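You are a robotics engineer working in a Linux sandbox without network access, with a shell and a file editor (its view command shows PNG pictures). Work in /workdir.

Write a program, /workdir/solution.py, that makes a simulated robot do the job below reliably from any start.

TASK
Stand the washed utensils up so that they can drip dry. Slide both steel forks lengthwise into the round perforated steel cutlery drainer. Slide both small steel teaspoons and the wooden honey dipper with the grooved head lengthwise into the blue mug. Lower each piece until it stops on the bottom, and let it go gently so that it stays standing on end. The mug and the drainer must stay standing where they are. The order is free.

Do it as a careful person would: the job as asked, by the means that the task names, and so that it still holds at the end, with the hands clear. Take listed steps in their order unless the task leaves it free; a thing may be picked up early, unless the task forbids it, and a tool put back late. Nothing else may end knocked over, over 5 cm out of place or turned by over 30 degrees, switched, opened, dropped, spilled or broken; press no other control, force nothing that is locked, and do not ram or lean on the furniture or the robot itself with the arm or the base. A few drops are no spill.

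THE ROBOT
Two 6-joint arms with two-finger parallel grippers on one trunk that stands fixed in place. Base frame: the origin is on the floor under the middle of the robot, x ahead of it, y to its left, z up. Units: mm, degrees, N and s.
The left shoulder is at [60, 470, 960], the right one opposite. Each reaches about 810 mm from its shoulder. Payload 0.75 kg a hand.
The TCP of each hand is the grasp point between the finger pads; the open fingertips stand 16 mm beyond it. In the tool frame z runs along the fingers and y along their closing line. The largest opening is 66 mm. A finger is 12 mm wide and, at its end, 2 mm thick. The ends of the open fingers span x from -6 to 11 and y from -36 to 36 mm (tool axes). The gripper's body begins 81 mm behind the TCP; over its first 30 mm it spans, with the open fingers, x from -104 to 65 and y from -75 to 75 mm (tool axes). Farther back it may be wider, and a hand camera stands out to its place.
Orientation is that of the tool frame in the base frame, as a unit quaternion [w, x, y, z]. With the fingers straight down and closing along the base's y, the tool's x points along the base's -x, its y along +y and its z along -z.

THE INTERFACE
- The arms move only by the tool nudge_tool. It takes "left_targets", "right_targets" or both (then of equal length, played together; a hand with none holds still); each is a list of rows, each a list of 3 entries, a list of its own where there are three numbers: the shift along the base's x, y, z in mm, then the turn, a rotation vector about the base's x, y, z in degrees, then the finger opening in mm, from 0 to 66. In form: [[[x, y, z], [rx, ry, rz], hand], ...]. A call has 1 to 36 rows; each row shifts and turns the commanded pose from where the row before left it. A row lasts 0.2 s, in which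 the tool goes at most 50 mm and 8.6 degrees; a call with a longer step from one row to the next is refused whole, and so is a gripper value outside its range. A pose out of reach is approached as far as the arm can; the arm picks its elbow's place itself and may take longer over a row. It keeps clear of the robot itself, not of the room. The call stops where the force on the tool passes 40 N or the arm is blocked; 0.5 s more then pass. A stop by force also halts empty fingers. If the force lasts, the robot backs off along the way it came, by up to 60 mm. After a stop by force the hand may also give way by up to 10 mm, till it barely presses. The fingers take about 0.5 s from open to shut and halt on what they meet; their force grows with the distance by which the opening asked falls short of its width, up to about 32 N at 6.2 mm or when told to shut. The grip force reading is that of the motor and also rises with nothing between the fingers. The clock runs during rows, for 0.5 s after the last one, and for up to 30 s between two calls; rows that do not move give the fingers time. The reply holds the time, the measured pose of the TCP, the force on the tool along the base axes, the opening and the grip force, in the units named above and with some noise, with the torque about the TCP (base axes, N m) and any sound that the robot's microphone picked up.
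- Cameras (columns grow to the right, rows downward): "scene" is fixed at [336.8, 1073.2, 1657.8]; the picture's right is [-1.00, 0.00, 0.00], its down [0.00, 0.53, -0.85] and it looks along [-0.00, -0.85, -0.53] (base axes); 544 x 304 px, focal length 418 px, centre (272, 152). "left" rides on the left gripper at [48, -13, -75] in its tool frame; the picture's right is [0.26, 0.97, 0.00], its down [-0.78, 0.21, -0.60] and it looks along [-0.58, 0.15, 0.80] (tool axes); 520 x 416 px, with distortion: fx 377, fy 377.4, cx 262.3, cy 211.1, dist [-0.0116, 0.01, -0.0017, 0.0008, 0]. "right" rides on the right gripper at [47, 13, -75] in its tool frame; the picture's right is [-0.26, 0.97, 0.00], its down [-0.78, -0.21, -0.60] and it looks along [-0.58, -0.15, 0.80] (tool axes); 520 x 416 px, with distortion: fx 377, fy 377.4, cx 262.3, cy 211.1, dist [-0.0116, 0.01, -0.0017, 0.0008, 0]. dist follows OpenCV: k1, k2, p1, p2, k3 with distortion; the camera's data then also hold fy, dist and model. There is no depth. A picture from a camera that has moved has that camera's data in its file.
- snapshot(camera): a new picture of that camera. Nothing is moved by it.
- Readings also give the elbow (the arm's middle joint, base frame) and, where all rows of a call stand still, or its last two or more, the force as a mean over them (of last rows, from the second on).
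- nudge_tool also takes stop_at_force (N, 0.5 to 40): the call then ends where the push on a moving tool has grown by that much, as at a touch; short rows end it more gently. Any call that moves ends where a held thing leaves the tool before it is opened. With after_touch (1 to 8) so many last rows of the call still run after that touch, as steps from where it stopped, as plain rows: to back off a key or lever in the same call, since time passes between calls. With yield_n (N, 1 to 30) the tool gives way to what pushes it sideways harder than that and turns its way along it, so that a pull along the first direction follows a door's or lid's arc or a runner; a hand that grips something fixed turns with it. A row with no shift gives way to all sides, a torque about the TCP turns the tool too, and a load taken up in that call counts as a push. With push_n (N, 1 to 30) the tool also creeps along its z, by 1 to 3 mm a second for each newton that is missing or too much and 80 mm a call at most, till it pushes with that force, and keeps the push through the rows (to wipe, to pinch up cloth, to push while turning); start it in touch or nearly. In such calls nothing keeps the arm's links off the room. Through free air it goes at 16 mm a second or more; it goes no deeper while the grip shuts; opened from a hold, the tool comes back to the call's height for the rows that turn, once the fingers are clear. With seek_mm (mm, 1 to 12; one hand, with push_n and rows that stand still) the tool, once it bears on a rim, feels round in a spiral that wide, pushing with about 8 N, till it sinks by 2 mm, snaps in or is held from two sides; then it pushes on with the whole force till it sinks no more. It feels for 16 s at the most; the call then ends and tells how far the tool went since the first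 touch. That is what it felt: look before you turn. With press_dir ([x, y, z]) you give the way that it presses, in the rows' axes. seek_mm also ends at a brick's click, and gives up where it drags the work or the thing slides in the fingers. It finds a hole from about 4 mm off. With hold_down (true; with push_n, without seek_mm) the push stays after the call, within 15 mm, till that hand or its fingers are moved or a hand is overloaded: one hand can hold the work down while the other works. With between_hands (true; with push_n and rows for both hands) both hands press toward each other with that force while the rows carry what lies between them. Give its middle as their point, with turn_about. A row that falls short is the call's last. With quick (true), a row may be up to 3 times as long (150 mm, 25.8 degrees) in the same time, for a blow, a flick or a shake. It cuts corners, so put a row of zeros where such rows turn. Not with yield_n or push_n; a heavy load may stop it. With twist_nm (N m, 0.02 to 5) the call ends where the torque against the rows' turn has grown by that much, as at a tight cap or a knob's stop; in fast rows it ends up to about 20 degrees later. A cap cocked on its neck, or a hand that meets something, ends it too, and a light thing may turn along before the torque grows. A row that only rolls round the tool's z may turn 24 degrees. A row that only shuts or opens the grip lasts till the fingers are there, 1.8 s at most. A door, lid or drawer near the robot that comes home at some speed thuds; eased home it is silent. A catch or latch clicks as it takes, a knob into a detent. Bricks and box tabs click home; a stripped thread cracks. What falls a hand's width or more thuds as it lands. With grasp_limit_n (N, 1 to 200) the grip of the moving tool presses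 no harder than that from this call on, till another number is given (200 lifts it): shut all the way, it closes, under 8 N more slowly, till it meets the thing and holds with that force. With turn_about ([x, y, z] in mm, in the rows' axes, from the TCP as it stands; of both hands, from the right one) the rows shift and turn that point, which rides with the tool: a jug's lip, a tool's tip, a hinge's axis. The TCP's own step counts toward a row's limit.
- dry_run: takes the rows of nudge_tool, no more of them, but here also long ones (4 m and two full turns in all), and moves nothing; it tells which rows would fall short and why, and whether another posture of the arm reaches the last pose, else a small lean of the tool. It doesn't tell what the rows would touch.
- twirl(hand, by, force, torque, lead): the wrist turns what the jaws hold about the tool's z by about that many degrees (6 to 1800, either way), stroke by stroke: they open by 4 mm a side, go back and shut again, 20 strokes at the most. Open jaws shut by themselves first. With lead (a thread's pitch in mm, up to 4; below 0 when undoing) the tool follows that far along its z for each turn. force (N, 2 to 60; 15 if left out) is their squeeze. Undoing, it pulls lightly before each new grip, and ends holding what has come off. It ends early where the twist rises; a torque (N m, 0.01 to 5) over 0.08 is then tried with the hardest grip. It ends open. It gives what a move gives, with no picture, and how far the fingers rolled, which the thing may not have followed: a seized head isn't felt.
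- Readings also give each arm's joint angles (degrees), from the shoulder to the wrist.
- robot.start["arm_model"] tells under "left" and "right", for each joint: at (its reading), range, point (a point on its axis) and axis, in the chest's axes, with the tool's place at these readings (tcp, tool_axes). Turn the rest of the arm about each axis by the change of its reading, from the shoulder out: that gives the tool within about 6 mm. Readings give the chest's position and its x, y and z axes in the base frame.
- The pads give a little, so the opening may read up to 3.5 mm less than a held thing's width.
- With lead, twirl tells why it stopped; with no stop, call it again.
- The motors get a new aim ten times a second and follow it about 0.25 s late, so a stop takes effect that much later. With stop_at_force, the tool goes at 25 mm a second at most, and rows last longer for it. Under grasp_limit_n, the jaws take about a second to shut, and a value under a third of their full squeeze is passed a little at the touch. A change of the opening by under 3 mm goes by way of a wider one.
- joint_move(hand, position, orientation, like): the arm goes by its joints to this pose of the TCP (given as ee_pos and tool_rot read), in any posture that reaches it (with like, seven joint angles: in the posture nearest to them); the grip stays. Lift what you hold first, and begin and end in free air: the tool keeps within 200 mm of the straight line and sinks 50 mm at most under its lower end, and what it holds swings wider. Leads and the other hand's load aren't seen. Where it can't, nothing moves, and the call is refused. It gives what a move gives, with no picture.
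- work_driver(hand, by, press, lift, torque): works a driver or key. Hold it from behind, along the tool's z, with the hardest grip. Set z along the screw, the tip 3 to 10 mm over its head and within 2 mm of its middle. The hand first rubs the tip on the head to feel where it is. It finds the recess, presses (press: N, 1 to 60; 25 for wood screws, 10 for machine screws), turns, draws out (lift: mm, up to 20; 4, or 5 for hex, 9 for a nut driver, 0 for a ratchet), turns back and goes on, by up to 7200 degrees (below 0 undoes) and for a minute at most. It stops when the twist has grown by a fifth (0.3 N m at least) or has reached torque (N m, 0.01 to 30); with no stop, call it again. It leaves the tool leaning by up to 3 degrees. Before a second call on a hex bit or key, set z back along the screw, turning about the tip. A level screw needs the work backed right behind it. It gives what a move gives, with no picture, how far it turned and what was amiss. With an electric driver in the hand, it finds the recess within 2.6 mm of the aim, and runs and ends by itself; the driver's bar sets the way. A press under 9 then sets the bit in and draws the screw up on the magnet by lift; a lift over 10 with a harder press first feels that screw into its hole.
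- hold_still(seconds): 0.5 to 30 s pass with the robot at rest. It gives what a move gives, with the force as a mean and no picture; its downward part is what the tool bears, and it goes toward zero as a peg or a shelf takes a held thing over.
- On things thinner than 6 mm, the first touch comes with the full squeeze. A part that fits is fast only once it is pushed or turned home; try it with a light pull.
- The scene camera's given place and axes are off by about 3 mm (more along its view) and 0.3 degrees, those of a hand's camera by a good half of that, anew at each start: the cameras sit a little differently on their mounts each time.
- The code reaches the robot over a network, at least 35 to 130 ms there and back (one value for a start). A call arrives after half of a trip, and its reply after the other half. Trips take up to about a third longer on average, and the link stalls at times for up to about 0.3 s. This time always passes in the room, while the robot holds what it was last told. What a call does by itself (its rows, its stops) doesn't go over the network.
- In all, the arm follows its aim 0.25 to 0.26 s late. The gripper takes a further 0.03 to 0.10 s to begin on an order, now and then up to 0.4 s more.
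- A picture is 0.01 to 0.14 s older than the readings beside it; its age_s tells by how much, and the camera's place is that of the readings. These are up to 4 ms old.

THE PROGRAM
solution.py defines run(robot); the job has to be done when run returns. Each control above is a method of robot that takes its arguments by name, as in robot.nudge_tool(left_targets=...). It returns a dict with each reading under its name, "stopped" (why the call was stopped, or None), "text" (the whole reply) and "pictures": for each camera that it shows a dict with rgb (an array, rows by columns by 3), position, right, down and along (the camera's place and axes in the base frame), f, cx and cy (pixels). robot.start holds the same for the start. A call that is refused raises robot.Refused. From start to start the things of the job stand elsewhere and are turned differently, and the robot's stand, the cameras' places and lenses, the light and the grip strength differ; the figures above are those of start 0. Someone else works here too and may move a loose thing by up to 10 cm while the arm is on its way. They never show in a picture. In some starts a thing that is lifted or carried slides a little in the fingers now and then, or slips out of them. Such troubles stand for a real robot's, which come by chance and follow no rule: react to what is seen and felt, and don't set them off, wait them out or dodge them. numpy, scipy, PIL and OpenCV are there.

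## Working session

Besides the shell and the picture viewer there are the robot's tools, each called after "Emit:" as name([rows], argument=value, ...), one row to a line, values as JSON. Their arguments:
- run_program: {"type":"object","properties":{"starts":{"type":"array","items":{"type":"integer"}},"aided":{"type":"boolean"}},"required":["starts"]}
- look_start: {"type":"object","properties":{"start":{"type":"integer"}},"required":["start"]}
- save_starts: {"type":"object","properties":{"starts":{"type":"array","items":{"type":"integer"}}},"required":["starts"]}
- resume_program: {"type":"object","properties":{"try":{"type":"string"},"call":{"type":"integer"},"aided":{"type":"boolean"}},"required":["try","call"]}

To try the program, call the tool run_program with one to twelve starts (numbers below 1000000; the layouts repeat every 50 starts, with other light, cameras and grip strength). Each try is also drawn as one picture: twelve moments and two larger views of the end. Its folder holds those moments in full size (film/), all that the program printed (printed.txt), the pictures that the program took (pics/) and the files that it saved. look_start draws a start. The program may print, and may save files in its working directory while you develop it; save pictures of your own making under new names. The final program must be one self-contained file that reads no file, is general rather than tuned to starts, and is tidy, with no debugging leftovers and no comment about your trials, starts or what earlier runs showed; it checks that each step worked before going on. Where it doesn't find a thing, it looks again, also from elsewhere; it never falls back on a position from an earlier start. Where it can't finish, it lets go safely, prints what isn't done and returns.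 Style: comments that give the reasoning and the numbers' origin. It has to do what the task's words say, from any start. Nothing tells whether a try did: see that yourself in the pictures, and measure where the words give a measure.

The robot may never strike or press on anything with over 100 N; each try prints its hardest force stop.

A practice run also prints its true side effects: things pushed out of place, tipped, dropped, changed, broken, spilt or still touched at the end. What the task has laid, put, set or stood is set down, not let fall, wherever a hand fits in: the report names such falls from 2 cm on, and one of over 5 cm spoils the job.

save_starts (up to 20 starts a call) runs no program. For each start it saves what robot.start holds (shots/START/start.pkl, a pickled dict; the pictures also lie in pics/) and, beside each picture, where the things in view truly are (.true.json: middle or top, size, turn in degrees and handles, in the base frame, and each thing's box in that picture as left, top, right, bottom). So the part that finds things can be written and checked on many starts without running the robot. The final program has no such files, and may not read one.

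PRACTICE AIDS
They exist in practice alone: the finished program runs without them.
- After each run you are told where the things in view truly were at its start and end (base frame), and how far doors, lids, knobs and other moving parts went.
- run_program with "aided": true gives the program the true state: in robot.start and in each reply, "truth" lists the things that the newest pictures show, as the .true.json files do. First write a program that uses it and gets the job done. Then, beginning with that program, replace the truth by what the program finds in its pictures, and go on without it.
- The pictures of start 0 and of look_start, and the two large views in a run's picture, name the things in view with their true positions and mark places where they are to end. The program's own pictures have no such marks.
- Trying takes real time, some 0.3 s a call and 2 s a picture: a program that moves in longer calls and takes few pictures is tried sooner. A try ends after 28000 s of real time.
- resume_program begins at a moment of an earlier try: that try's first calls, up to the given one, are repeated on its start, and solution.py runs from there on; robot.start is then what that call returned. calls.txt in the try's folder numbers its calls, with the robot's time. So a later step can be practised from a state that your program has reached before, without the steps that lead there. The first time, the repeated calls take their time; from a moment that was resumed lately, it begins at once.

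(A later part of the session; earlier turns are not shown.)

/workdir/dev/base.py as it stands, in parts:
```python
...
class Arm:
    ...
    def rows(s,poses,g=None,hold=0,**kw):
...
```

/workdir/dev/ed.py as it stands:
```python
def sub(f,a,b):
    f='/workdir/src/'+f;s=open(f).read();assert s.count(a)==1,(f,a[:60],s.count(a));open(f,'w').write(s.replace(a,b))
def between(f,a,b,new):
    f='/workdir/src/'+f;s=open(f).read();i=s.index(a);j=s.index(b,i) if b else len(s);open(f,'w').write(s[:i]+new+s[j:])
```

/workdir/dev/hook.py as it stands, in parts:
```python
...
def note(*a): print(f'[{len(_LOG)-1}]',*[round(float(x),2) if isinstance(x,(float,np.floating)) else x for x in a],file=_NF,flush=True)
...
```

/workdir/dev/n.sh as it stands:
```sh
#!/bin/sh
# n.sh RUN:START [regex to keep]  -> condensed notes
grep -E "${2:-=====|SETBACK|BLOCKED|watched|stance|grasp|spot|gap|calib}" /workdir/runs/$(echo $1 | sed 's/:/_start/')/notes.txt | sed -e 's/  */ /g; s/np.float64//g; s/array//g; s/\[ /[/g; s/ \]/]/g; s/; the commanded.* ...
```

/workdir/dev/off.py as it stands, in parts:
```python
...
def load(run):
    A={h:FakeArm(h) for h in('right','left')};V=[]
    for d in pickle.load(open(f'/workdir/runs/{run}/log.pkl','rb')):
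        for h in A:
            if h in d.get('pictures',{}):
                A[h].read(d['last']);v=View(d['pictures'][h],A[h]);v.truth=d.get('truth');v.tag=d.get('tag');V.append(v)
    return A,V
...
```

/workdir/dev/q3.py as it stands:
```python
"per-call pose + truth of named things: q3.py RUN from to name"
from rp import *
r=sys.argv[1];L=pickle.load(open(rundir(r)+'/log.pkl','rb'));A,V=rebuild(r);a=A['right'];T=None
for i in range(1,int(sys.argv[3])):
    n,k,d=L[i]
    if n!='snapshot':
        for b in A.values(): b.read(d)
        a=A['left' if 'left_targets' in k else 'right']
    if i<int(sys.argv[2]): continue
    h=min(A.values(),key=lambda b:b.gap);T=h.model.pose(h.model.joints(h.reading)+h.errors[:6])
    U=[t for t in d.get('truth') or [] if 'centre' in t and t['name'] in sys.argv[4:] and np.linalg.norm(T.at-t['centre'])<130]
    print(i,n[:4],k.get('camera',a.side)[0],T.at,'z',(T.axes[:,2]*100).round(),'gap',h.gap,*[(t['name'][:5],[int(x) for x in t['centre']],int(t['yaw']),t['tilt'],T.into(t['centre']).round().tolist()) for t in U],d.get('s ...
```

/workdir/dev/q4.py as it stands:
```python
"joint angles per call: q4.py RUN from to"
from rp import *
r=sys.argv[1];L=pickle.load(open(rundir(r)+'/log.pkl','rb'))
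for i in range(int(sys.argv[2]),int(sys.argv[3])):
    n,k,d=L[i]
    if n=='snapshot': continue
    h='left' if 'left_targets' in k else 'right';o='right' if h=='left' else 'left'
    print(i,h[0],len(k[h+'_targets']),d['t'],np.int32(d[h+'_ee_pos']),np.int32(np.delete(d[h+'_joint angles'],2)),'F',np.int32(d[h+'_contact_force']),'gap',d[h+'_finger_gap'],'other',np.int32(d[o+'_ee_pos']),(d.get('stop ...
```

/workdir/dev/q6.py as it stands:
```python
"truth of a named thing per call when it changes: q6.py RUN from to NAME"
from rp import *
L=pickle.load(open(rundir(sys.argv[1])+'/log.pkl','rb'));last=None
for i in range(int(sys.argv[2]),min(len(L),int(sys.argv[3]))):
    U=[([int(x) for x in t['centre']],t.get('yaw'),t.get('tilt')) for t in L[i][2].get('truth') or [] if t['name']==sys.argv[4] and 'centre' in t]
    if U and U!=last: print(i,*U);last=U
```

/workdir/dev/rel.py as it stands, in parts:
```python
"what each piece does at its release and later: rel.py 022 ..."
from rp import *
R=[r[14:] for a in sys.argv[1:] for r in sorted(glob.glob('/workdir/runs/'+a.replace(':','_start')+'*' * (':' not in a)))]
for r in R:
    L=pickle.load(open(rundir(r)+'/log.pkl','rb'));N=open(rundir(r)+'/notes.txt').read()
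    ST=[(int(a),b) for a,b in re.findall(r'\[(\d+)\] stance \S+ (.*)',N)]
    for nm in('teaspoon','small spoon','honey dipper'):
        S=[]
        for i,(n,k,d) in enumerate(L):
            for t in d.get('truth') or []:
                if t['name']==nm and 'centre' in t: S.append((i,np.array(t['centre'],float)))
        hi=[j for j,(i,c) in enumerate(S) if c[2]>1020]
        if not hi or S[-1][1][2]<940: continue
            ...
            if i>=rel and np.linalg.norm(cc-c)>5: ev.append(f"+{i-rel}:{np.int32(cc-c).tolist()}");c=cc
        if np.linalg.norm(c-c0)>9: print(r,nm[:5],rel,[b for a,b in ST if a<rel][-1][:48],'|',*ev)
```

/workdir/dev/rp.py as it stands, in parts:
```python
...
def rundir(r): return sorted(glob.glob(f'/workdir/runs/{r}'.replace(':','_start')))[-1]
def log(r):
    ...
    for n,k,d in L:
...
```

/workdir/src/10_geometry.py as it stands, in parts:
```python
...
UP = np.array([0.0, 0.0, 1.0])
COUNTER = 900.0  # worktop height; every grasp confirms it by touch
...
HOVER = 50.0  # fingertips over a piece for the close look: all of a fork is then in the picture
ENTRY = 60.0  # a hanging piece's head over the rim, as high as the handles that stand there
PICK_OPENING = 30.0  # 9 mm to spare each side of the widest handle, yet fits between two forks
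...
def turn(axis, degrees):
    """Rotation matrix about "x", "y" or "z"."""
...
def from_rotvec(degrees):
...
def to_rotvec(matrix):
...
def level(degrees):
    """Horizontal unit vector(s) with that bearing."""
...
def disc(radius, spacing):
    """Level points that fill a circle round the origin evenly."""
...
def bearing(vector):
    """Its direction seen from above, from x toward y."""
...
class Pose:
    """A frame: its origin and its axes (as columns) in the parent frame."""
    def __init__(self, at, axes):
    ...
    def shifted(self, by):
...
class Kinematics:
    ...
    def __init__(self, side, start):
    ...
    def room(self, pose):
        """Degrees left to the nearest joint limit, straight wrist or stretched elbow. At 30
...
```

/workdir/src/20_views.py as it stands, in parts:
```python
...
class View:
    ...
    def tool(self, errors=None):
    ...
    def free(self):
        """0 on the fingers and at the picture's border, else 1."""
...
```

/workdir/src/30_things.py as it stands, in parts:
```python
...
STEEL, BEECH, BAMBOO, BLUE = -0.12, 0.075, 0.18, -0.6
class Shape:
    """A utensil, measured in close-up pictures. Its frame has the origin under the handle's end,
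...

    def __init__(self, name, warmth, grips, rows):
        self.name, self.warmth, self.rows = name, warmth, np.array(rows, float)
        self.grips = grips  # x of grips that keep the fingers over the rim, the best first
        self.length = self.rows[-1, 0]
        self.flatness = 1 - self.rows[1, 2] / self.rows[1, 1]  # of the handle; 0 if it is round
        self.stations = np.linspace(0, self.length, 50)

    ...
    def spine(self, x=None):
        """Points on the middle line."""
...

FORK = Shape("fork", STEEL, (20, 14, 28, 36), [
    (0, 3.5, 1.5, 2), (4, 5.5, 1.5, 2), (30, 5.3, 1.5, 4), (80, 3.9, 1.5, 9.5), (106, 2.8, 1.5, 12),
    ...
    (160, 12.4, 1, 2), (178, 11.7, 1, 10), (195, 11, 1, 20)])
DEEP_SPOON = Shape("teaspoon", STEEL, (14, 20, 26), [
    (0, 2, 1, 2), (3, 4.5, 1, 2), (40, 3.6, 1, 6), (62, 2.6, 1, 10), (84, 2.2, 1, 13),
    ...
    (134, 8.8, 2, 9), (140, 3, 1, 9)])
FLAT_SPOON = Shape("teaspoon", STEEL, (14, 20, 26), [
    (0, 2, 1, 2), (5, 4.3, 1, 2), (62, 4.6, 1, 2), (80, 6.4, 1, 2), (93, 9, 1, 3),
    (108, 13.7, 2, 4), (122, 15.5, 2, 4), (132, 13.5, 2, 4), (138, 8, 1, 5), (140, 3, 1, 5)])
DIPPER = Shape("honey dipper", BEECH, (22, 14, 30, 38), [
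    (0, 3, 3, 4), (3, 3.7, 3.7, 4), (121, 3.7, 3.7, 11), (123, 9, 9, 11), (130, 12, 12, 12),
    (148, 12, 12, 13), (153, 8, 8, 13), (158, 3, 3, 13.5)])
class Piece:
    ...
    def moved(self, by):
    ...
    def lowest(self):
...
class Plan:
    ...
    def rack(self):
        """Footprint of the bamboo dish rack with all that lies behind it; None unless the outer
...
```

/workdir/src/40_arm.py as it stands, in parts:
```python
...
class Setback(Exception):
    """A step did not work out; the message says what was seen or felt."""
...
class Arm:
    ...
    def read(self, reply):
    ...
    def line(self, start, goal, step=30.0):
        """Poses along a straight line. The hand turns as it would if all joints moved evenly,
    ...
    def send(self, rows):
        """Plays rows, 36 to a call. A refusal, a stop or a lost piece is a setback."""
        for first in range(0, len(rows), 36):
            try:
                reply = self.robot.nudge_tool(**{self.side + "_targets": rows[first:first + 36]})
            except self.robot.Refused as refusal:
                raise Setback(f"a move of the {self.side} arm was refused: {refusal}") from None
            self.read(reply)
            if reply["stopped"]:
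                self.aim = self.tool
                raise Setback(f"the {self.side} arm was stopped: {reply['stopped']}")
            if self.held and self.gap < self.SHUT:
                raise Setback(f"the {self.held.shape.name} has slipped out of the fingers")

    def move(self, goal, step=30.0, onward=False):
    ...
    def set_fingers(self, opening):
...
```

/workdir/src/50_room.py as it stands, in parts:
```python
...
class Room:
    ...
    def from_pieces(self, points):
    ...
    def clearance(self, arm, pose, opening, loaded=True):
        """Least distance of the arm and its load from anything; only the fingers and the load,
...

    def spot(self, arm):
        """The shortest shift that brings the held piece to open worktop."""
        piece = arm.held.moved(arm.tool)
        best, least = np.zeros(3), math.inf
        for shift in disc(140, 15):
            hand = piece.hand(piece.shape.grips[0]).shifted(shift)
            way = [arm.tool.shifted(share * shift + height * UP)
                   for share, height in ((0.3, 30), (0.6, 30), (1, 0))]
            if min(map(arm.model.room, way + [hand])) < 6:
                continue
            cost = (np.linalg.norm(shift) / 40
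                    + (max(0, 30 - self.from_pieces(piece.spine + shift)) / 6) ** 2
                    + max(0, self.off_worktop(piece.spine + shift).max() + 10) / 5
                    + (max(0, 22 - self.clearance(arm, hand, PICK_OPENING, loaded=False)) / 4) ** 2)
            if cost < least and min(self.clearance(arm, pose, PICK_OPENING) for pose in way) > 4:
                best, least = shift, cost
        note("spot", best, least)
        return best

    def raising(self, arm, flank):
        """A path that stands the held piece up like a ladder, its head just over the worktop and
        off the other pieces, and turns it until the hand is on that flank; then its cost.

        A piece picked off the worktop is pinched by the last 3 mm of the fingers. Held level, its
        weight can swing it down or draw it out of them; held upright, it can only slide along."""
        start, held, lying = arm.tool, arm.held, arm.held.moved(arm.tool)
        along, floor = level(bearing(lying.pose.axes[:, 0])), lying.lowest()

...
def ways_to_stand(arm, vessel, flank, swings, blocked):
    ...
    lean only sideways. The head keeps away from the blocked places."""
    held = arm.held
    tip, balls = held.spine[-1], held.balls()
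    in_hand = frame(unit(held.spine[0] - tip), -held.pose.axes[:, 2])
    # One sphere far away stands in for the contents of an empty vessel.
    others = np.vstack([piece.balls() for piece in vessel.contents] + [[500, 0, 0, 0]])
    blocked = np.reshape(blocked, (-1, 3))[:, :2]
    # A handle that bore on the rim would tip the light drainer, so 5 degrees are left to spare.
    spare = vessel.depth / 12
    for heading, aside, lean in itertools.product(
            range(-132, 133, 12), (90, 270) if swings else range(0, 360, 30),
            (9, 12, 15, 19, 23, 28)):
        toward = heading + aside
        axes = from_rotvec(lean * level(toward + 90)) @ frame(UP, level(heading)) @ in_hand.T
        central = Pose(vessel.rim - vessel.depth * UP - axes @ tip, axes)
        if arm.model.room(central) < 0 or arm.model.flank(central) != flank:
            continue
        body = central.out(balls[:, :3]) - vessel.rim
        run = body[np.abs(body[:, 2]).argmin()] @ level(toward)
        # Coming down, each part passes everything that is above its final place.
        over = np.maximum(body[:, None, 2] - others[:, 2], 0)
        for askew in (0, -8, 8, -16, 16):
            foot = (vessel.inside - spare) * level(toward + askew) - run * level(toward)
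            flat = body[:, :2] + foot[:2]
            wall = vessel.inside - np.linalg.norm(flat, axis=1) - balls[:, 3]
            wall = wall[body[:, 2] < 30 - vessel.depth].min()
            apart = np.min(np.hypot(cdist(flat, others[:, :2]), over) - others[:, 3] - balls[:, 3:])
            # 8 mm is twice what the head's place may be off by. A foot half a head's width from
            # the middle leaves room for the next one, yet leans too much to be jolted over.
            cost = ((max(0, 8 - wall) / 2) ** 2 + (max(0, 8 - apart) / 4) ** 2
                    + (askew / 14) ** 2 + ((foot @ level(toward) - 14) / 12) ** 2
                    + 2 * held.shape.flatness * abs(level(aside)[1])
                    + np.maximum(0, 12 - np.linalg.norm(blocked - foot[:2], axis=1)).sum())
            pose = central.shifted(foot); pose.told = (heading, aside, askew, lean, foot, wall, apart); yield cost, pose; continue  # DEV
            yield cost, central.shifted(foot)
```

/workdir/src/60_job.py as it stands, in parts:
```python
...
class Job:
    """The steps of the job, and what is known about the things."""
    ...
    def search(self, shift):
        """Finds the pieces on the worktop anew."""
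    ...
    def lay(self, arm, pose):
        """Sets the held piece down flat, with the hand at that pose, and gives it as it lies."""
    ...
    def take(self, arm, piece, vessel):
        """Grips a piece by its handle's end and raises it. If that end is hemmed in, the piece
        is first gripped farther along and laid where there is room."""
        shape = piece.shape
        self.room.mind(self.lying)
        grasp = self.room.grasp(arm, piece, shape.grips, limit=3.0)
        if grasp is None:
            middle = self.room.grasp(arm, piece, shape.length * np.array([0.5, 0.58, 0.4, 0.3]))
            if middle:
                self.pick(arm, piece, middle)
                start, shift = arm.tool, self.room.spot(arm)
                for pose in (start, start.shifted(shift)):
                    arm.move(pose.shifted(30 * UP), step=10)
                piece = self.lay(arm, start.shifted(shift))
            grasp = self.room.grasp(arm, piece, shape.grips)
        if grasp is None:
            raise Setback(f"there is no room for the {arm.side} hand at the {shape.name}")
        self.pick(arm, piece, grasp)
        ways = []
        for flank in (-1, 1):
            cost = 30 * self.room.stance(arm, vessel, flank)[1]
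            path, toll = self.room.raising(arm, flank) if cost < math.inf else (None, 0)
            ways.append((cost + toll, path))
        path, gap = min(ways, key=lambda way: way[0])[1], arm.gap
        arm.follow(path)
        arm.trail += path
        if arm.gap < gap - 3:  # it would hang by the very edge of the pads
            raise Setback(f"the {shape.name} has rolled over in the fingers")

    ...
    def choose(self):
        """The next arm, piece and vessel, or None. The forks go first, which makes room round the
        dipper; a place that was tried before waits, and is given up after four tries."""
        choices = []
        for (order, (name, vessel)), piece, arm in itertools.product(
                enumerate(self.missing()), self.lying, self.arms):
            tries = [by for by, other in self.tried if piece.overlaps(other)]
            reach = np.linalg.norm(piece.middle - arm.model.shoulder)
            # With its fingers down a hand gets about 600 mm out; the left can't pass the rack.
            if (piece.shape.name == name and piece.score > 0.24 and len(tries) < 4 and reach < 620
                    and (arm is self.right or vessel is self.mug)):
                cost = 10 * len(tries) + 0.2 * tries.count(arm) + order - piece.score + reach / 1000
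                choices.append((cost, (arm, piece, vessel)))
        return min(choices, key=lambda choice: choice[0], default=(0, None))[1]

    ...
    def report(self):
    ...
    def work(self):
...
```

View /workdir/v/a.png

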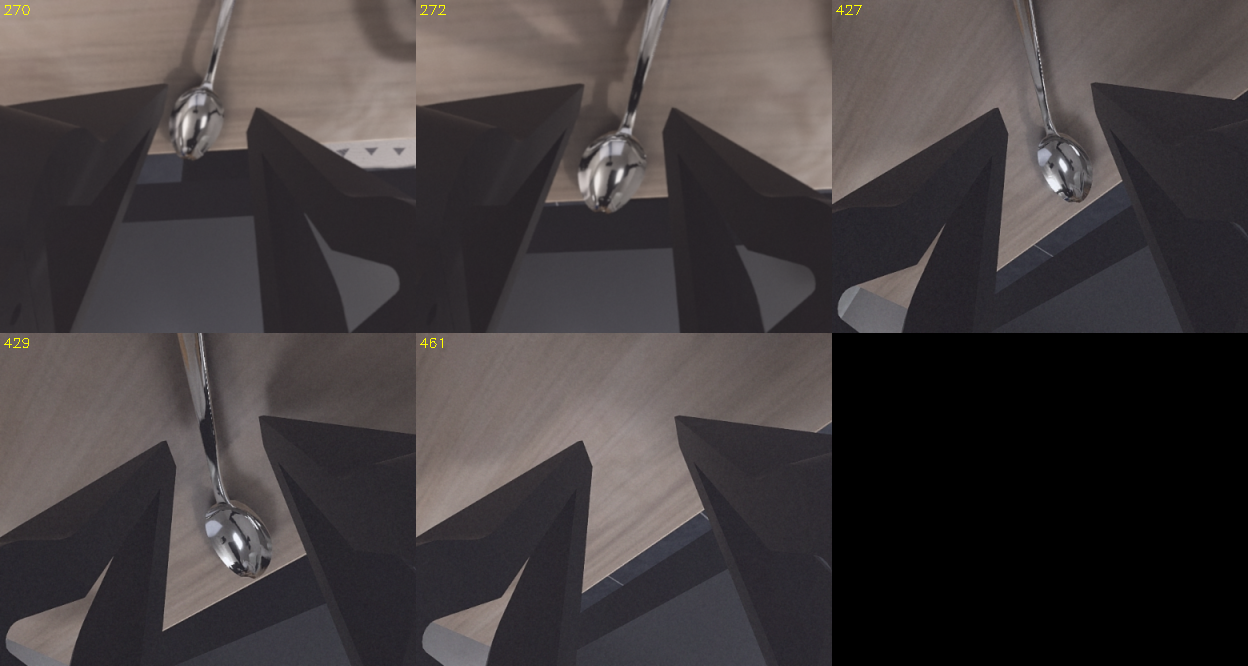

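```bash
cd /workdir; cd dev; python3 - <<'E'
from rp import *
for r in [r[14:] for a in ('018','019','020','021','022','023') for r in sorted(glob.glob('/workdir/runs/'+a+'*'))]:
    try: L=pickle.load(open(rundir(r)+'/log.pkl','rb'));N=open(rundir(r)+'/notes.txt').read()
    except Exception: continue
    for m in re.finditer(r'grasp [a-z ]+ none\n\[\d+\] grasp ([a-z ]+ [\d.]+ \S+ \S+)',N):
        g=re.search(r'\[(\d+)\] (gap|SETBACK)',N[m.end():])
        if g[2]!='gap' or 'honey' in m[1]: continue
        i=int(g[1]);h='left' if 'left_targets' in L[i][1] else 'right'
        print(r[:3]+':'+r[9:],m[1],[L[j][2].get(h+'_finger_gap') for j in range(i,i+3)],end=' ; ')
E
echo; for s in 42 43; do ./n.sh 023:$s '=====|stance 1.0|stance -1.0|watched|sink|inspected' 170 | sed -n 1,16p | grep -v '===\|rainer.*\[\]'; done
```

```text
019:18 teaspoon 70.0 0 0 [8.3, 8.3, 8.3] ; 019:19 teaspoon 70.0 0 0 [4.8, 5.0, 5.0] ; 019:19 fork 97.5 0 0 [6.4, 6.4, 6.4] ; 019:20 teaspoon 70.0 0 0 [8.2, 8.2, 8.2] ; 019:20 teaspoon 70.0 0 0 [5.0, 5.0, 5.0] ; 019:23 fork 97.5 0 0 [6.2, 6.2, 6.2] ; 019:23 fork 97.5 0 0 [6.0, 6.0, 6.0] ; 019:6 fork 97.5 0 0 [6.5, 6.5, 6.5] ; 020:20 teaspoon 70.0 0 0 [5.3, 5.0, 5.0] ; 020:23 fork 97.5 0 0 [6.0, 6.0, 6.0] ; 020:23 teaspoon 81.2 0 20 [1.6, 1.6, 1.6] ; 020:26 fork 97.5 0 0 [6.2, 6.2, 6.2] ; 020:28 fork 97.5 0 0 [6.3, 6.3, 6.3] ; 020:28 fork 97.5 0 0 [6.3, 6.3, 6.3] ; 020:28 fork 97.5 0 0 [6.5, 6.5, 6.5] ; 020:30 fork 97.5 0 0 [6.3, 6.3, 6.3] ; 020:30 teaspoon 81.2 0 -20 [4.2, 4.2, 4.2] ; 021:28 fork 97.5 0 0 [6.1, 6.1, 6.1] ; 021:28 fork 97.5 0 0 [6.3, 6.3, 6.3] ; 022:31 teaspoon 70.0 0 0 [8.4, 8.4, 8.4] ; 022:32 teaspoon 70.0 0 0 [5.2, 5.2, 5.2] ; 022:35 fork 97.5 0 0 [6.1, 0.0, 23.9] ; 022:35 fork 97.5 0 0 [6.1, 6.1, 6.1] ; 022:39 fork 97.5 0 0 [6.3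, 6.3, 6.3] ; 022:39 fork 97.5 0 0 [6.3, 6.3, 6.3] ; 022:39 fork 97.5 0 0 [6.3, 6.3, 6.3] ; 022:39 fork 97.5 0 0 [6.3, 6.3, 6.3] ; 023:23 fork 97.5 0 0 [6.0, 6.0, 6.0] ; 023:23 teaspoon 81.2 0 20 [0.0, 23.4, 23.9] ; 023:23 teaspoon 81.2 0 12 [4.4, 4.4, 4.4] ; 023:40 teaspoon 70.0 0 0 [5.2, 5.2, 5.2] ; 023:45 teaspoon 81.2 0 0 [0.0, 23.9, 23.9] ; 023:45 teaspoon 70.0 0 -8 [4.6, 1.9, 1.9] ; 023:48 fork 97.5 0 0 [6.3, 6.3, 6.3] ; 
[56] sink [10.5 8.5 6.7 3.9 1. 0.7 0.6] [0.7 -1.6 0.6] 5.09
[60] stance -1.0 -12 180 -8 12 [-13.2 9. 0.] 31.65 504.34 20.11 40.39 0.8
[72] watched 2 [2.2 0.4 0.] 0.2 [-2.2 0. -2.3]
[72] stance -1.0 -12 180 -8 12 [-13.2 9. 0.] 31.65 504.34 21.02 39.58 0.43
[87] sink [12.3 9.6 7.3 4.9 2.3 1.7 1.4] [-1.7 0.3 1.4] 4.17
[98] inspected drainer [572.1 -200.4 1030.] None [('fork', 0.14, ([-35.7, 18.9, -38.5]))]
[109] sink [11.8 9. 6.3 3.7 1. 0.5 0.5] [0.5 0.1 0.5] 3.69
[115] stance -1.0 12 180 8 12 [-13.2 -9. 0.] 31.65 7.6 18.67 21.95 1.1
[127] watched 2 [-2.8 4.8 -0.] 0.3 [2.1 -0. -1.2]
[127] stance -1.0 12 180 8 12 [-13.2 -9. 0.] 31.65 7.6 18.25 20.76 0.4
[142] sink [12.1 10.5 7.8 3.9 2.7 1.9 1.7] [-0.9 -2.3 1.7] 4.58
[153] inspected drainer [572.6 -200.6 1030.5] None [('fork', 0.2, ([16.1, 2.3, -52.7])), ('fork', 0.09, ([-31.3, -19.5, -37.2]))]
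[55] sink [10.8 8.4 5.6 4. 1.6 0.2 0.1 0.1] [-0.8 1.1 0.1] 6.78
[61] stance 1.0 48 240 0 9 [6.1 -18.7 0.] 21.23 473.57 11.8 19.74 1.98
[73] watched 2 [0.8 -0.3 0.] 0.35 [-2.4 -0. -2.7]
[73] stance 1.0 48 240 0 9 [6.1 -18.7 0.] 21.23 473.57 13.36 20.02 1.56
[87] sink [10.7 7.8 5.8 3.1 2.5 2.5] [0.8 -3.9 2.5] 4.29
[97] inspected drainer [616.8 -125.8 1033.2] None [('fork', 0.29, ([6.4, 12.2, -54.2]))]
[108] sink [9.5 8. 5.9 2.5 -0. -0.4 -0.4] [0.1 0. -0.4] 5.12
[113] stance 1.0 72 60 8 9 [-17.2 10. 0.] 13.96 5.86 13.11 17.72 2.55
[125] watched 2 [-2.7 0.5 0.] 0.32 [-1.4 -0. -2.8]
[125] stance 1.0 72 60 8 9 [-17.2 10. 0.] 13.96 5.86 13.75 16.91 2.2
[141] sink [12.3 9.8 6.1 4.3 2.6 -0.1 -0.3 -0.8] [-2.1 0.8 -0.8] 4.37
[152] inspected drainer [616.7 -125.4 1033.2] None [('fork', 0.35, ([6.4, 11.4, -54.6])), ('fork', 0.21, ([-9.3, 43.1, -38.6]))]
```

```bash
cd /workdir/dev; python3 q3.py 023:42 85 92 fork; python3 q6.py 023:42 92 155 fork | cut -c1-120 | tail -22;  python3 q3.py 023:43 85 92 fork;  python3 q6.py 023:43 92 100 fork
```

```text
85 nudg r [ 508.3 -181.3 1070.3] z [ 93. -19.  31.] gap 10.6 ('fork', [535, -180, 1001], -12, 108, [-74.0, -6.0, 3.0]) 
86 nudg r [ 508.  -181.3 1069.7] z [ 93. -19.  31.] gap 10.6 ('fork', [535, -181, 1000], -12, 108, [-74.0, -5.0, 3.0]) 
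87 nudg r [ 507.8 -180.9 1069.5] z [ 93. -19.  32.] gap 10.6 ('fork', [535, -180, 1000], -12, 109, [-74.0, -6.0, 3.0]) 
88 nudg r [ 507.8 -181.  1069.5] z [ 93. -19.  32.] gap 10.6 ('fork', [535, -181, 1000], -12, 109, [-74.0, -5.0, 3.0]) 
89 nudg r [ 507.8 -181.3 1069.4] z [ 93. -19.  32.] gap 10.6 ('fork', [535, -181, 1000], -12, 109, [-74.0, -6.0, 3.0]) 
90 nudg r [ 507.8 -181.3 1069.3] z [ 93. -19.  32.] gap 14.6 ('fork', [531, -180, 999], -12, 111, [-74.0, -6.0, -1.0]) 
91 nudg r [ 507.9 -181.5 1068.8] z [ 93. -19.  32.] gap 23.6 ('fork', [531, -180, 999], -12, 111, [-73.0, -6.0, -1.0]) 
117 ([531, -180, 999], -12.0, 111) ([539, -206, 1186], 14.0, 106)
120 ([531, -180, 999], -12.0, 111) ([517, -210, 1201], 12.0, 107)
124 ([531, -180, 999], -12.0, 111) ([534, -206, 1191], 11.0, 108)
126 ([531, -180, 999], -12.0, 111) ([535, -206, 1192], 12.0, 108)
127 ([531, -180, 999], -12.0, 111) ([535, -206, 1192], 11.0, 108)
128 ([531, -180, 999], -12.0, 111) ([540, -212, 1186], 11.0, 107)
129 ([531, -180, 999], -12.0, 111) ([539, -213, 1169], 9.0, 108)
130 ([531, -180, 999], -12.0, 111) ([539, -212, 1151], 10.0, 108)
131 ([531, -180, 999], -12.0, 111) ([539, -211, 1137], 11.0, 108)
132 ([531, -180, 999], -12.0, 111) ([541, -212, 1123], 11.0, 108)
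133 ([531, -180, 999], -12.0, 111) ([540, -213, 1109], 11.0, 108)
134 ([585, -190, 984], 162.0, 60) ([542, -212, 1042], 9.0, 110)
135 ([584, -190, 984], 162.0, 59) ([544, -212, 1022], 9.0, 110)
136 ([584, -190, 984], 162.0, 59) ([544, -213, 1009], 9.0, 110)
137 ([584, -190, 984], 162.0, 59) ([544, -213, 1007], 9.0, 110)
138 ([584, -190, 984], 162.0, 59) ([544, -213, 1005], 9.0, 110)
139 ([584, -190, 984], 162.0, 59) ([544, -213, 1001], 9.0, 110)
140 ([584, -190, 984], 162.0, 59) ([544, -213, 999], 9.0, 110)
141 ([584, -190, 984], 162.0, 59) ([544, -214, 999], 10.0, 111)
142 ([584, -190, 984], 162.0, 59) ([544, -214, 999], 11.0, 111)
143 ([584, -190, 984], 162.0, 59) ([544, -214, 999], 10.0, 111)
144 ([584, -190, 984], 162.0, 59) ([538, -215, 997], 11.0, 114)
85 nudg r [ 624.8 -182.9 1073.8] z [68. 69. 26.] gap 10.5 ('fork', [623, -166, 1003], 86, 100, [-72.0, -3.0, -8.0]) 
86 nudg r [ 623.6 -183.4 1073.3] z [68. 69. 27.] gap 10.5 ('fork', [622, -166, 1003], 85, 100, [-72.0, -3.0, -8.0]) 
87 nudg r [ 622.8 -183.6 1073.2] z [67. 69. 27.] gap 10.5 ('fork', [622, -166, 1003], 84, 100, [-72.0, -3.0, -8.0]) 
88 nudg r [ 622.8 -183.7 1073.1] z [67. 69. 27.] gap 10.5 ('fork', [622, -166, 1002], 85, 100, [-73.0, -3.0, -8.0]) 
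89 nudg r [ 623.  -183.5 1072.1] z [67. 69. 27.] gap 14.5 ('fork', [617, -120, 983], -106, 59, [-103.0, -35.0, 16.0]) 
90 nudg r [ 622.8 -183.4 1071.4] z [67. 69. 27.] gap 23.5 ('fork', [617, -120, 983], -106, 59, [-102.0, -34.0, 16.0]) 
91 nudg r [ 595.8 -208.3 1080.3] z [67. 69. 26.] gap 23.5 
92 ([617, -120, 983], -106.0, 59) ([398, -203, 911], -87.0, 0)
```

```bash
cd /workdir; rm -rf runs/023_start{20,44,49}; cd dev; python3 rel.py 023; sed -e 's/if np.linalg.norm(c-c0)>9:/if nm=="small spoon" and np.linalg.norm(c-c0)<=9:/' -e 's/\[:48\]/[:34]/' -e 's/print(r,nm\[:5\],rel,/print(/' rel.py > /tmp/rel2.py; PYTHONPATH=. python3 /tmp/rel2.py 022 023 020 019 | tr '\n' ';'; echo; python3 q4.py 023:42 132 136 | cut -c1-200; python3 q6.py 023:42 128 140 'cutlery drainer'
```

```text
023_start23 teasp 444 -24 30 8 15 [7.5 4.7 0. ] 7.99 3.99 9.56 28.69 3 | +0:[4, -14, -1]
023_start29 teasp 268 -36 90 8 15 [0.6 7.4 0. ] 7.61 4.92 9.48 28.82 3 | +64:[10, -33, -6]
023_start43 teasp 204 -84 0 0 19 [ 0.1 -1.4  0. ] 17.29 484.86 10.38 2 | +109:[5, -3, -1] +110:[7, 2, 0]
023_start43 small 257 -84 330 -16 19 [-4.   9.9  0. ] 13.74 6.09 10.18 | +0:[9, 4, -11] +56:[5, -1, 0]
023_start46 small 208 -84 330 -16 19 [-4.   9.9  0. ] 13.74 491.36 3.8 | +0:[7, 1, -11] +117:[5, -1, 0]
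023_start48 teasp 294 -96 300 -16 19 [2.3 9.5 0. ] 14.01 7.07 12.85 34 | +0:[4, -16, -3]

132 r 4 273.9 [ 520 -238 1187] [  36    1  113 -144   49  -33] F [0 1 5] gap 10.6 other [ 293  366 1181]  
133 r 4 275.5 [ 520 -238 1174] [  36    2  115 -144   51  -32] F [1 0 6] gap 10.6 other [ 293  366 1181]  
134 r 13 278.8 [ 518 -239 1106] [  36    9  121 -149   62  -24] F [1 0 6] gap 10.6 other [ 293  366 1181]  
135 r 5 280.6 [ 520 -239 1086] [  36   12  121 -149   65  -22] F [1 2 6] gap 10.6 other [ 293  366 1181]  
128 ([572, -194, 967], 76.0, 0)Traceback (most recent call last):
  File "/tmp/rel2.py", line 2, in <module>
    from rp import *
  File "/workdir/dev/rp.py", line 2, in <module>
    from off import *
  File "/workdir/dev/off.py", line 4, in <module>
    from sheet import sheet
  File "/workdir/dev/sheet.py", line 1, in <module>
    import cv2,numpy as np,sys,glob
ModuleNotFoundError: No module named 'cv2'
```

```bash
cd /workdir/dev; cp /tmp/rel2.py rel2.py; python3 rel2.py 022 023 020 019 | tr '\n' ';'; echo; python3 q3.py 023:46 204 210 'small spoon';  python3 q3.py 023:43 253 259 'small spoon'; ./n.sh 023:46 'inspected mug' 60; ./n.sh 023:41 'inspected mug' 60
```

```text
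-84 330 -8 12 [-7.5 -7.2  0. ] 7.4 |;-96 0 0 15 [-0.4 -3.4  0. ] 17.02  |;-108 330 0 12 [-7.4 -6.6  0. ] 9.1 |;-72 60 8 15 [7.3 2.4 0. ] 7.38 456 | +73:[-3, -8, -1];-96 300 -8 15 [-7.6  0.9  0. ] 7.3 | +0:[3, -6, 0];-96 330 -8 15 [-6.1 -1.7  0. ] 10. |;-96 60 8 15 [ 7.6 -0.7  0. ] 7.38  |;-96 0 0 15 [-0.4 -3.4  0. ] 17.02  |;-84 0 -8 15 [-3.5 -3.5  0. ] 14.11 | +0:[-1, -5, -2];-84 330 0 15 [-2.1 -4.8  0. ] 12.0 |;-72 330 -8 12 [-5.8 -8.6  0. ] 7.4 |;-84 0 0 15 [ 0.4 -3.4  0. ] 17.02  |;-84 0 0 15 [ 0.4 -3.4  0. ] 17.02  |;-84 0 0 15 [ 0.4 -3.4  0. ] 17.02  |;-96 0 0 19 [0.1 1.3 0. ] 18.77 485 |;-96 0 0 15 [-0.7 -6.9  0. ] 14.5 4 |;-84 0 8 9 [  6.  -15.4   0. ] 6.97 |;-84 0 0 19 [-0.1  1.3  0. ] 18.77  |;-96 330 8 12 [ -4.2 -13.2   0. ] 7 |;-84 0 0 15 [ 0.7 -6.9  0. ] 14.5 4 | +0:[-4, -4, -1];-84 0 0 12 [  1.2 -11.5   0. ] 11. |;-84 300 -8 19 [0.7 5.9 0. ] 14.61  |;-84 0 0 12 [  1.2 -11.5   0. ] 11. |;-84 0 0 15 [ 0.7 -6.9  0. ] 14.5 4 |;-84 30 0 15 [ 5.2 -7.1  0. ] 8.95  |;-96 0 0 15 [-0.7 -6.9  0. ] 14.5 4 |;-108 300 -8 19 [3.  5.1 0. ] 14.61 |;
204 nudg l [ 371.5 -124.8 1028.5] z [  9. -99. -11.] gap 8.5 ('small', [381, -125, 973], 9, 162, [-56.0, -0.0, 7.0]) 
205 nudg l [ 371.4 -124.8 1028.3] z [  9. -99. -11.] gap 8.5 ('small', [381, -125, 973], 9, 162, [-56.0, -0.0, 7.0]) 
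206 nudg l [ 370.  -125.2 1027.9] z [  9. -99. -11.] gap 8.5 ('small', [380, -125, 973], 8, 161, [-55.0, -1.0, 7.0]) 
207 nudg l [ 369.4 -125.1 1027.4] z [  9. -99. -11.] gap 8.5 ('small', [380, -125, 973], 7, 161, [-55.0, -2.0, 7.0]) 
208 nudg l [ 369.  -125.2 1027.1] z [  8. -99. -12.] gap 12.5 ('small', [387, -124, 962], -12, 144, [-67.0, -7.0, 8.0]) 
209 nudg l [ 369.2 -125.2 1027.7] z [  9. -99. -11.] gap 23.5 ('small', [387, -124, 962], -12, 144, [-67.0, -7.0, 8.0]) 
253 nudg l [ 325.6  -20.2 1029.2] z [ 11. -98. -14.] gap 8.2 ('small', [330, -23, 973], 8, 162, [-55.0, 5.0, 11.0]) 
254 nudg l [ 324.9  -20.2 1029. ] z [ 11. -98. -14.] gap 8.2 ('small', [329, -23, 973], 8, 161, [-55.0, 6.0, 11.0]) 
255 nudg l [ 323.8  -20.2 1028.5] z [ 11. -98. -14.] gap 8.2 ('small', [329, -23, 973], 8, 161, [-55.0, 5.0, 11.0]) 
256 nudg l [ 323.5  -20.3 1028.3] z [ 11. -98. -14.] gap 8.2 ('small', [328, -23, 973], 7, 161, [-54.0, 5.0, 11.0]) 
257 nudg l [ 322.6  -19.9 1026.2] z [ 10. -98. -15.] gap 12.2 ('small', [337, -19, 962], -5, 144, [-65.0, -4.0, 10.0]) 
258 nudg l [ 323.3  -20.2 1026.4] z [ 11. -98. -15.] gap 24.2 ('small', [337, -19, 962], -5, 144, [-65.0, -3.0, 10.0]) 
[161] inspected mug [390.9 -113.9 998.6] 85.0 []
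[217] inspected mug [391.2 -114. 998.9] 85.0 [('teaspoon', 0
[271] inspected mug [391.7 -114.1 998.7] 85.0 [('teaspoon', 
[279] inspected mug [390.6 -116.4 1001.3] 85.0 [('teaspoon',
[344] inspected mug [392.4 -114.8 996.8] 90.0 [('teaspoon', 
[164] inspected mug [374.1 -41.2 1001.1] 90.0 []
[219] inspected mug [373.7 -41.1 1001.7] 90.0 [('teaspoon', 
[290] inspected mug [373.5 -41.4 1001.] 90.0 [('teaspoon', 0
[298] inspected mug [373.5 -44.8 1002.] 95.0 [('teaspoon', 0
[364] inspected mug [372.8 -44.2 1001.] 95.0 [('honey dipper
```

```bash
cd /workdir/dev; cat > relf.py <<'E'
"forks that move after their release: relf.py 022 ..."
from rp import *
R=[r[14:] for a in sys.argv[1:] for r in sorted(glob.glob('/workdir/runs/'+a.replace(':','_start')+'*' * (':' not in a)))];ok=[]
for r in R:
    L=pickle.load(open(rundir(r)+'/log.pkl','rb'));N=open(rundir(r)+'/notes.txt').read()
    ST=[(int(a),b) for a,b in re.findall(r'\[(\d+)\] stance \S+ (.*)',N)];F=[]
    for i,(n,k,d) in enumerate(L):
        T=[t for t in d.get('truth') or [] if t['name']=='fork' and 'centre' in t and 960<t['centre'][2]<1012]
        if n=='nudge_tool' and 'right_targets' in k and 5<k['right_targets'][0][2]<20 and d['right_ee_pos'][2]>1050 and d['right_ee_pos'][0]>430:
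            P=[t for t in L[i-1][2]['truth'] if t['name']=='fork' and 'centre' in t and 960<t['centre'][2]<1015 and all(np.linalg.norm(f['c']-t['centre'])>4 for f in F)]
            if P: F.append(dict(i=i,c=np.array(P[0]['centre']),ev=[],t=P[0]['tilt']))
        if len(T)==len(F) or len(F)==1 and T:
            for f in sorted(F,key=lambda f:min([np.linalg.norm(f['c']-t['centre']) for t in T])):
                t=min(T,key=lambda t:np.linalg.norm(f['c']-t['centre']));T.remove(t)
                if np.linalg.norm(f['c']-t['centre'])>14: f['ev'].append(f"+{i-f['i']}:{np.int32(t['centre']-f['c']).tolist()} t{t['tilt']}")
                f['c']=np.array(t['centre'])
    for j,f in enumerate(F):
        s=[b for a,b in ST if a<f['i']][-1]
        if f['ev']: print(r,j,f['i'],s[:52],'t',f['t'],*f['ev'])
        else: ok.append('/'.join(s.split()[1:4:2]))
print(Counter(ok))
E
python3 relf.py 019 020 022 023
```

```text
019_start17 1 425 60 270 0 15 [10.5 -6.1  0. ] 20.17 8.61 11.57 23.27  t 95 +0:[-6, 14, -11] t68
019_start19 1 432 48 60 0 15 [-3.8 11.8  0. ] 17.33 14.85 17.06 16.93  t 88 +0:[30, -7, -5] t74
019_start21 1 465 12 120 -8 15 [-2.9 13.7  0. ] 20.36 10.41 17.33 17.6 t 102 +0:[40, -3, -5] t76 +6:[7, -13, -1] t75
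020_start20 0 87 0 180 0 15 [-15.3   0.    0. ] 35.25 509.92 15.42 38 t 109 +112:[78, -3, -6] t71
020_start20 1 199 0 210 8 19 [-2.6 -9.6  0. ] 29.7 7.37 14.9 36.04 1.4 t 111 +0:[47, 24, -17] t58
022_start32 1 406 60 90 0 12 [-10.4   6.    0. ] 21.53 9.53 18.77 21.5 t 95 +0:[14, 22, -3] t81
022_start35 1 441 72 240 0 12 [ 8.4 -9.3  0. ] 25.8 7.54 13.92 17.62 1 t 100 +0:[6, 49, -7] t74
023_start23 1 223 84 240 0 12 [10.2 -7.4  0. ] 25.8 9.31 12.24 34.03 1 t 101 +0:[5, 37, -5] t76
023_start29 1 148 84 240 -8 9 [ 12.  -16.2   0. ] 24.28 6.86 3.88 28.2 t 101 +0:[-16, 53, -10] t68
023_start42 0 90 -12 180 -8 12 [-13.2   9.    0. ] 31.65 504.34 21.02 t 109 +44:[54, -10, -15] t60
023_start43 0 89 48 240 0 9 [  6.1 -18.7   0. ] 21.23 473.57 13.36 20 t 100 +0:[-5, 46, -19] t59
023_start43 1 144 72 60 8 9 [-17.2  10.    0. ] 13.96 5.86 13.75 16.91 t 91 +0:[17, 17, -3] t79
023_start46 1 145 60 240 8 12 [11.3 -7.5  0. ] 22.1 6.78 15.51 35.47 1 t 102 +1:[12, 7, -3] t81
Counter({'180/15': 17, '180/9': 9, '180/12': 8, '210/9': 4, '150/9': 3, '210/12': 3, '240/15': 2, '120/12': 2, '120/15': 1, '150/15': 1, '150/12': 1, '210/19': 1, '210/15': 1})
```

```bash
cd /workdir/dev; python3 - <<'E'
from ed import *
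f='50_room.py'
between(f,'    def spot(self','    def raising','''    def spot(self, arm):
        """The nearest hand pose that has the held piece on open worktop, its handle's end free."""
        start = arm.tool
        best, least = start, math.inf
        for yaw, shift in itertools.product((0, -30, 30, -60, 60, -90, 90), disc(140, 15)):
            pose = Pose(start.at + shift, turn("z", yaw) @ start.axes)
            piece = arm.held.moved(pose)
            # The weight acts between 30 and 85 % of the length; that part must not near an edge.
            ends, weight = (self.off_worktop(part).max() for part in (piece.spine, piece.spine[15:43]))
            cost = (np.linalg.norm(shift) / 40 + abs(yaw) / 30
                    + (max(0, 30 - self.from_pieces(piece.spine)) / 6) ** 2
                    + max(0, ends + 10) / 5 + (max(0, weight + 35) / 10) ** 2)
            if weight > -15 or cost >= least:
                continue
            hand = piece.hand(piece.shape.grips[0])
            way = arm.line(start.shifted(HOP * UP), pose.shifted(HOP * UP)) + [pose]
            cost += (max(0, 22 - self.clearance(arm, hand, PICK_OPENING, loaded=False)) / 4) ** 2
            if (cost < least and min(map(arm.model.room, way + [hand])) > 6
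                    and min(self.clearance(arm, step, PICK_OPENING) for step in way) > 4):
                best, least = pose, cost
        note("spot", best.at - start.at, to_rotvec(best.axes @ start.axes.T)[2], least)
        return best

''')
sub(f,'''            ends, weight = (self.off_worktop(part).max() for part in (piece.spine, piece.spine[15:43]))
''','''            overhang = self.off_worktop(piece.spine)
            ends, weight = overhang.max(), overhang[15:43].max()
''')
between(f,'            # 8 mm is twice what','            pose = central.shifted(foot); pose.told','''            # A foot half a head's width from the middle leaves room for the next one, yet leans
            # too much to be jolted over. Behind the middle, it leans so much that it slides.
            out = foot @ level(toward)
            cost = (unsteady + (askew / 14) ** 2
                    + ((out - 14) / 12) ** 2 + (max(0, -2 - out) / 2) ** 2
                    + (max(0, 8 - wall) / 2) ** 2  # twice what the head's place may be off by
                    + 4 * max(0, 1 - apart / berth) ** 2
                    + np.maximum(0, 12 - np.linalg.norm(blocked - foot[:2], axis=1)).sum())
''')
sub(f,'''        for askew in (0, -8, 8, -16, 16):
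''','''        # Leant edgewise, a flat handle rolls on the rim, and a fork spins on its outer tine.
        edgewise, tines = abs(level(aside)[1]), held.shape.rows[-1, 1] / 3.5
        unsteady = 2 * held.shape.flatness * edgewise + (tines * edgewise ** 2) ** 2
        for askew in (0, -8, 8, -16, 16):
''')
sub(f,'''    spare = vessel.depth / 12
''','''    spare = vessel.depth / 12
    berth = vessel.inside / 2 - 10  # the gap between pieces that there is room for: 8 or 17 mm
''')
sub('10_geometry.py','ENTRY = 60.0','HOP = 30.0  # a piece that is only moved aside is lifted just over the others\nENTRY = 60.0')
f='30_things.py'
sub(f,'def __init__(self, name, warmth, grips, rows):','def __init__(self, name, warmth, grips, middles, rows):')
sub(f,'''        self.length = self.rows[-1, 0]
''','''        self.middles = middles  # likewise of grips by which it can be moved aside
        self.length = self.rows[-1, 0]
''')
sub(f,'(20, 14, 28, 36), [','(20, 14, 28, 36), (98, 113, 78, 58), [')
sub(f,'DEEP_SPOON = Shape("teaspoon", STEEL, (14, 20, 26), [','# Pinched at its high, thin neck, this one rolls on its bowl; so the lower places come first.\nDEEP_SPOON = Shape("teaspoon", STEEL, (14, 20, 26), (45, 58, 70, 81), [')
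sub(f,'FLAT_SPOON = Shape("teaspoon", STEEL, (14, 20, 26), [','FLAT_SPOON = Shape("teaspoon", STEEL, (14, 20, 26), (70, 81, 56, 42), [')
sub(f,'(22, 14, 30, 38), [','(22, 14, 30, 38), (79, 92, 63, 47), [')
f='60_job.py'
sub(f,'shape.length * np.array([0.5, 0.58, 0.4, 0.3]))','shape.middles)')
sub(f,'''                start, shift = arm.tool, self.room.spot(arm)
                for pose in (start, start.shifted(shift)):
                    arm.move(pose.shifted(30 * UP), step=10)
                piece = self.lay(arm, start.shifted(shift))
''','''                start, spot = arm.tool, self.room.spot(arm)
                for pose in (start, spot):
                    arm.move(pose.shifted(HOP * UP), step=10)
                piece = self.lay(arm, spot)
''')
sub(f,'''            # With its fingers down a hand gets about 600 mm out; the left can't pass the rack.
            if (piece.shape.name == name and piece.score > 0.24 and len(tries) < 4 and reach < 620
                    and (arm is self.right or vessel is self.mug)):
''','''            # Clutter scores up to 0.24, but where a piece has been a fainter find counts too.
            likely = piece.shape.name == name and (piece.score > 0.24 or tries) and len(tries) < 4
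            # With its fingers down a hand gets about 600 mm out; the left can't pass the rack.
            if likely and reach < 620 and (arm is self.right or vessel is self.mug):
''')
E
cd ..; (python3 dev/fake.py 0 25 > /tmp/f0.txt 2>&1 & python3 dev/fake.py 25 50 > /tmp/f1.txt 2>&1 & ) ; cat > dev/x4.py <<'E'

def run(robot):
    "topple the first of each steel kind onto its face, then let the job recover"
    done = set(); real = Job.place
    def place(job, arm, vessel):
        shape = arm.held.shape
        if shape in done or shape is DIPPER: return real(job, arm, vessel)
        done.add(shape)
        p = arm.held.moved(arm.tool); tip = p.spine[-1]; face = level(bearing(p.pose.axes[:, 2]))
        R = from_rotvec(14 * np.cross(UP, face))
        goal = Pose(tip + R @ (arm.tool.at - tip), R @ arm.tool.axes)
        goal = goal.shifted((COUNTER + 3 - arm.held.moved(goal).lowest()) * UP)
        arm.move(goal, step=8); arm.held = None; arm.set_fingers(30)
        raise Setback("toppled")
    Job.place = place
    job = Job(robot); job.work(); job.report()
E
./build.sh dev/x4.py
```

```text
(no output)
```

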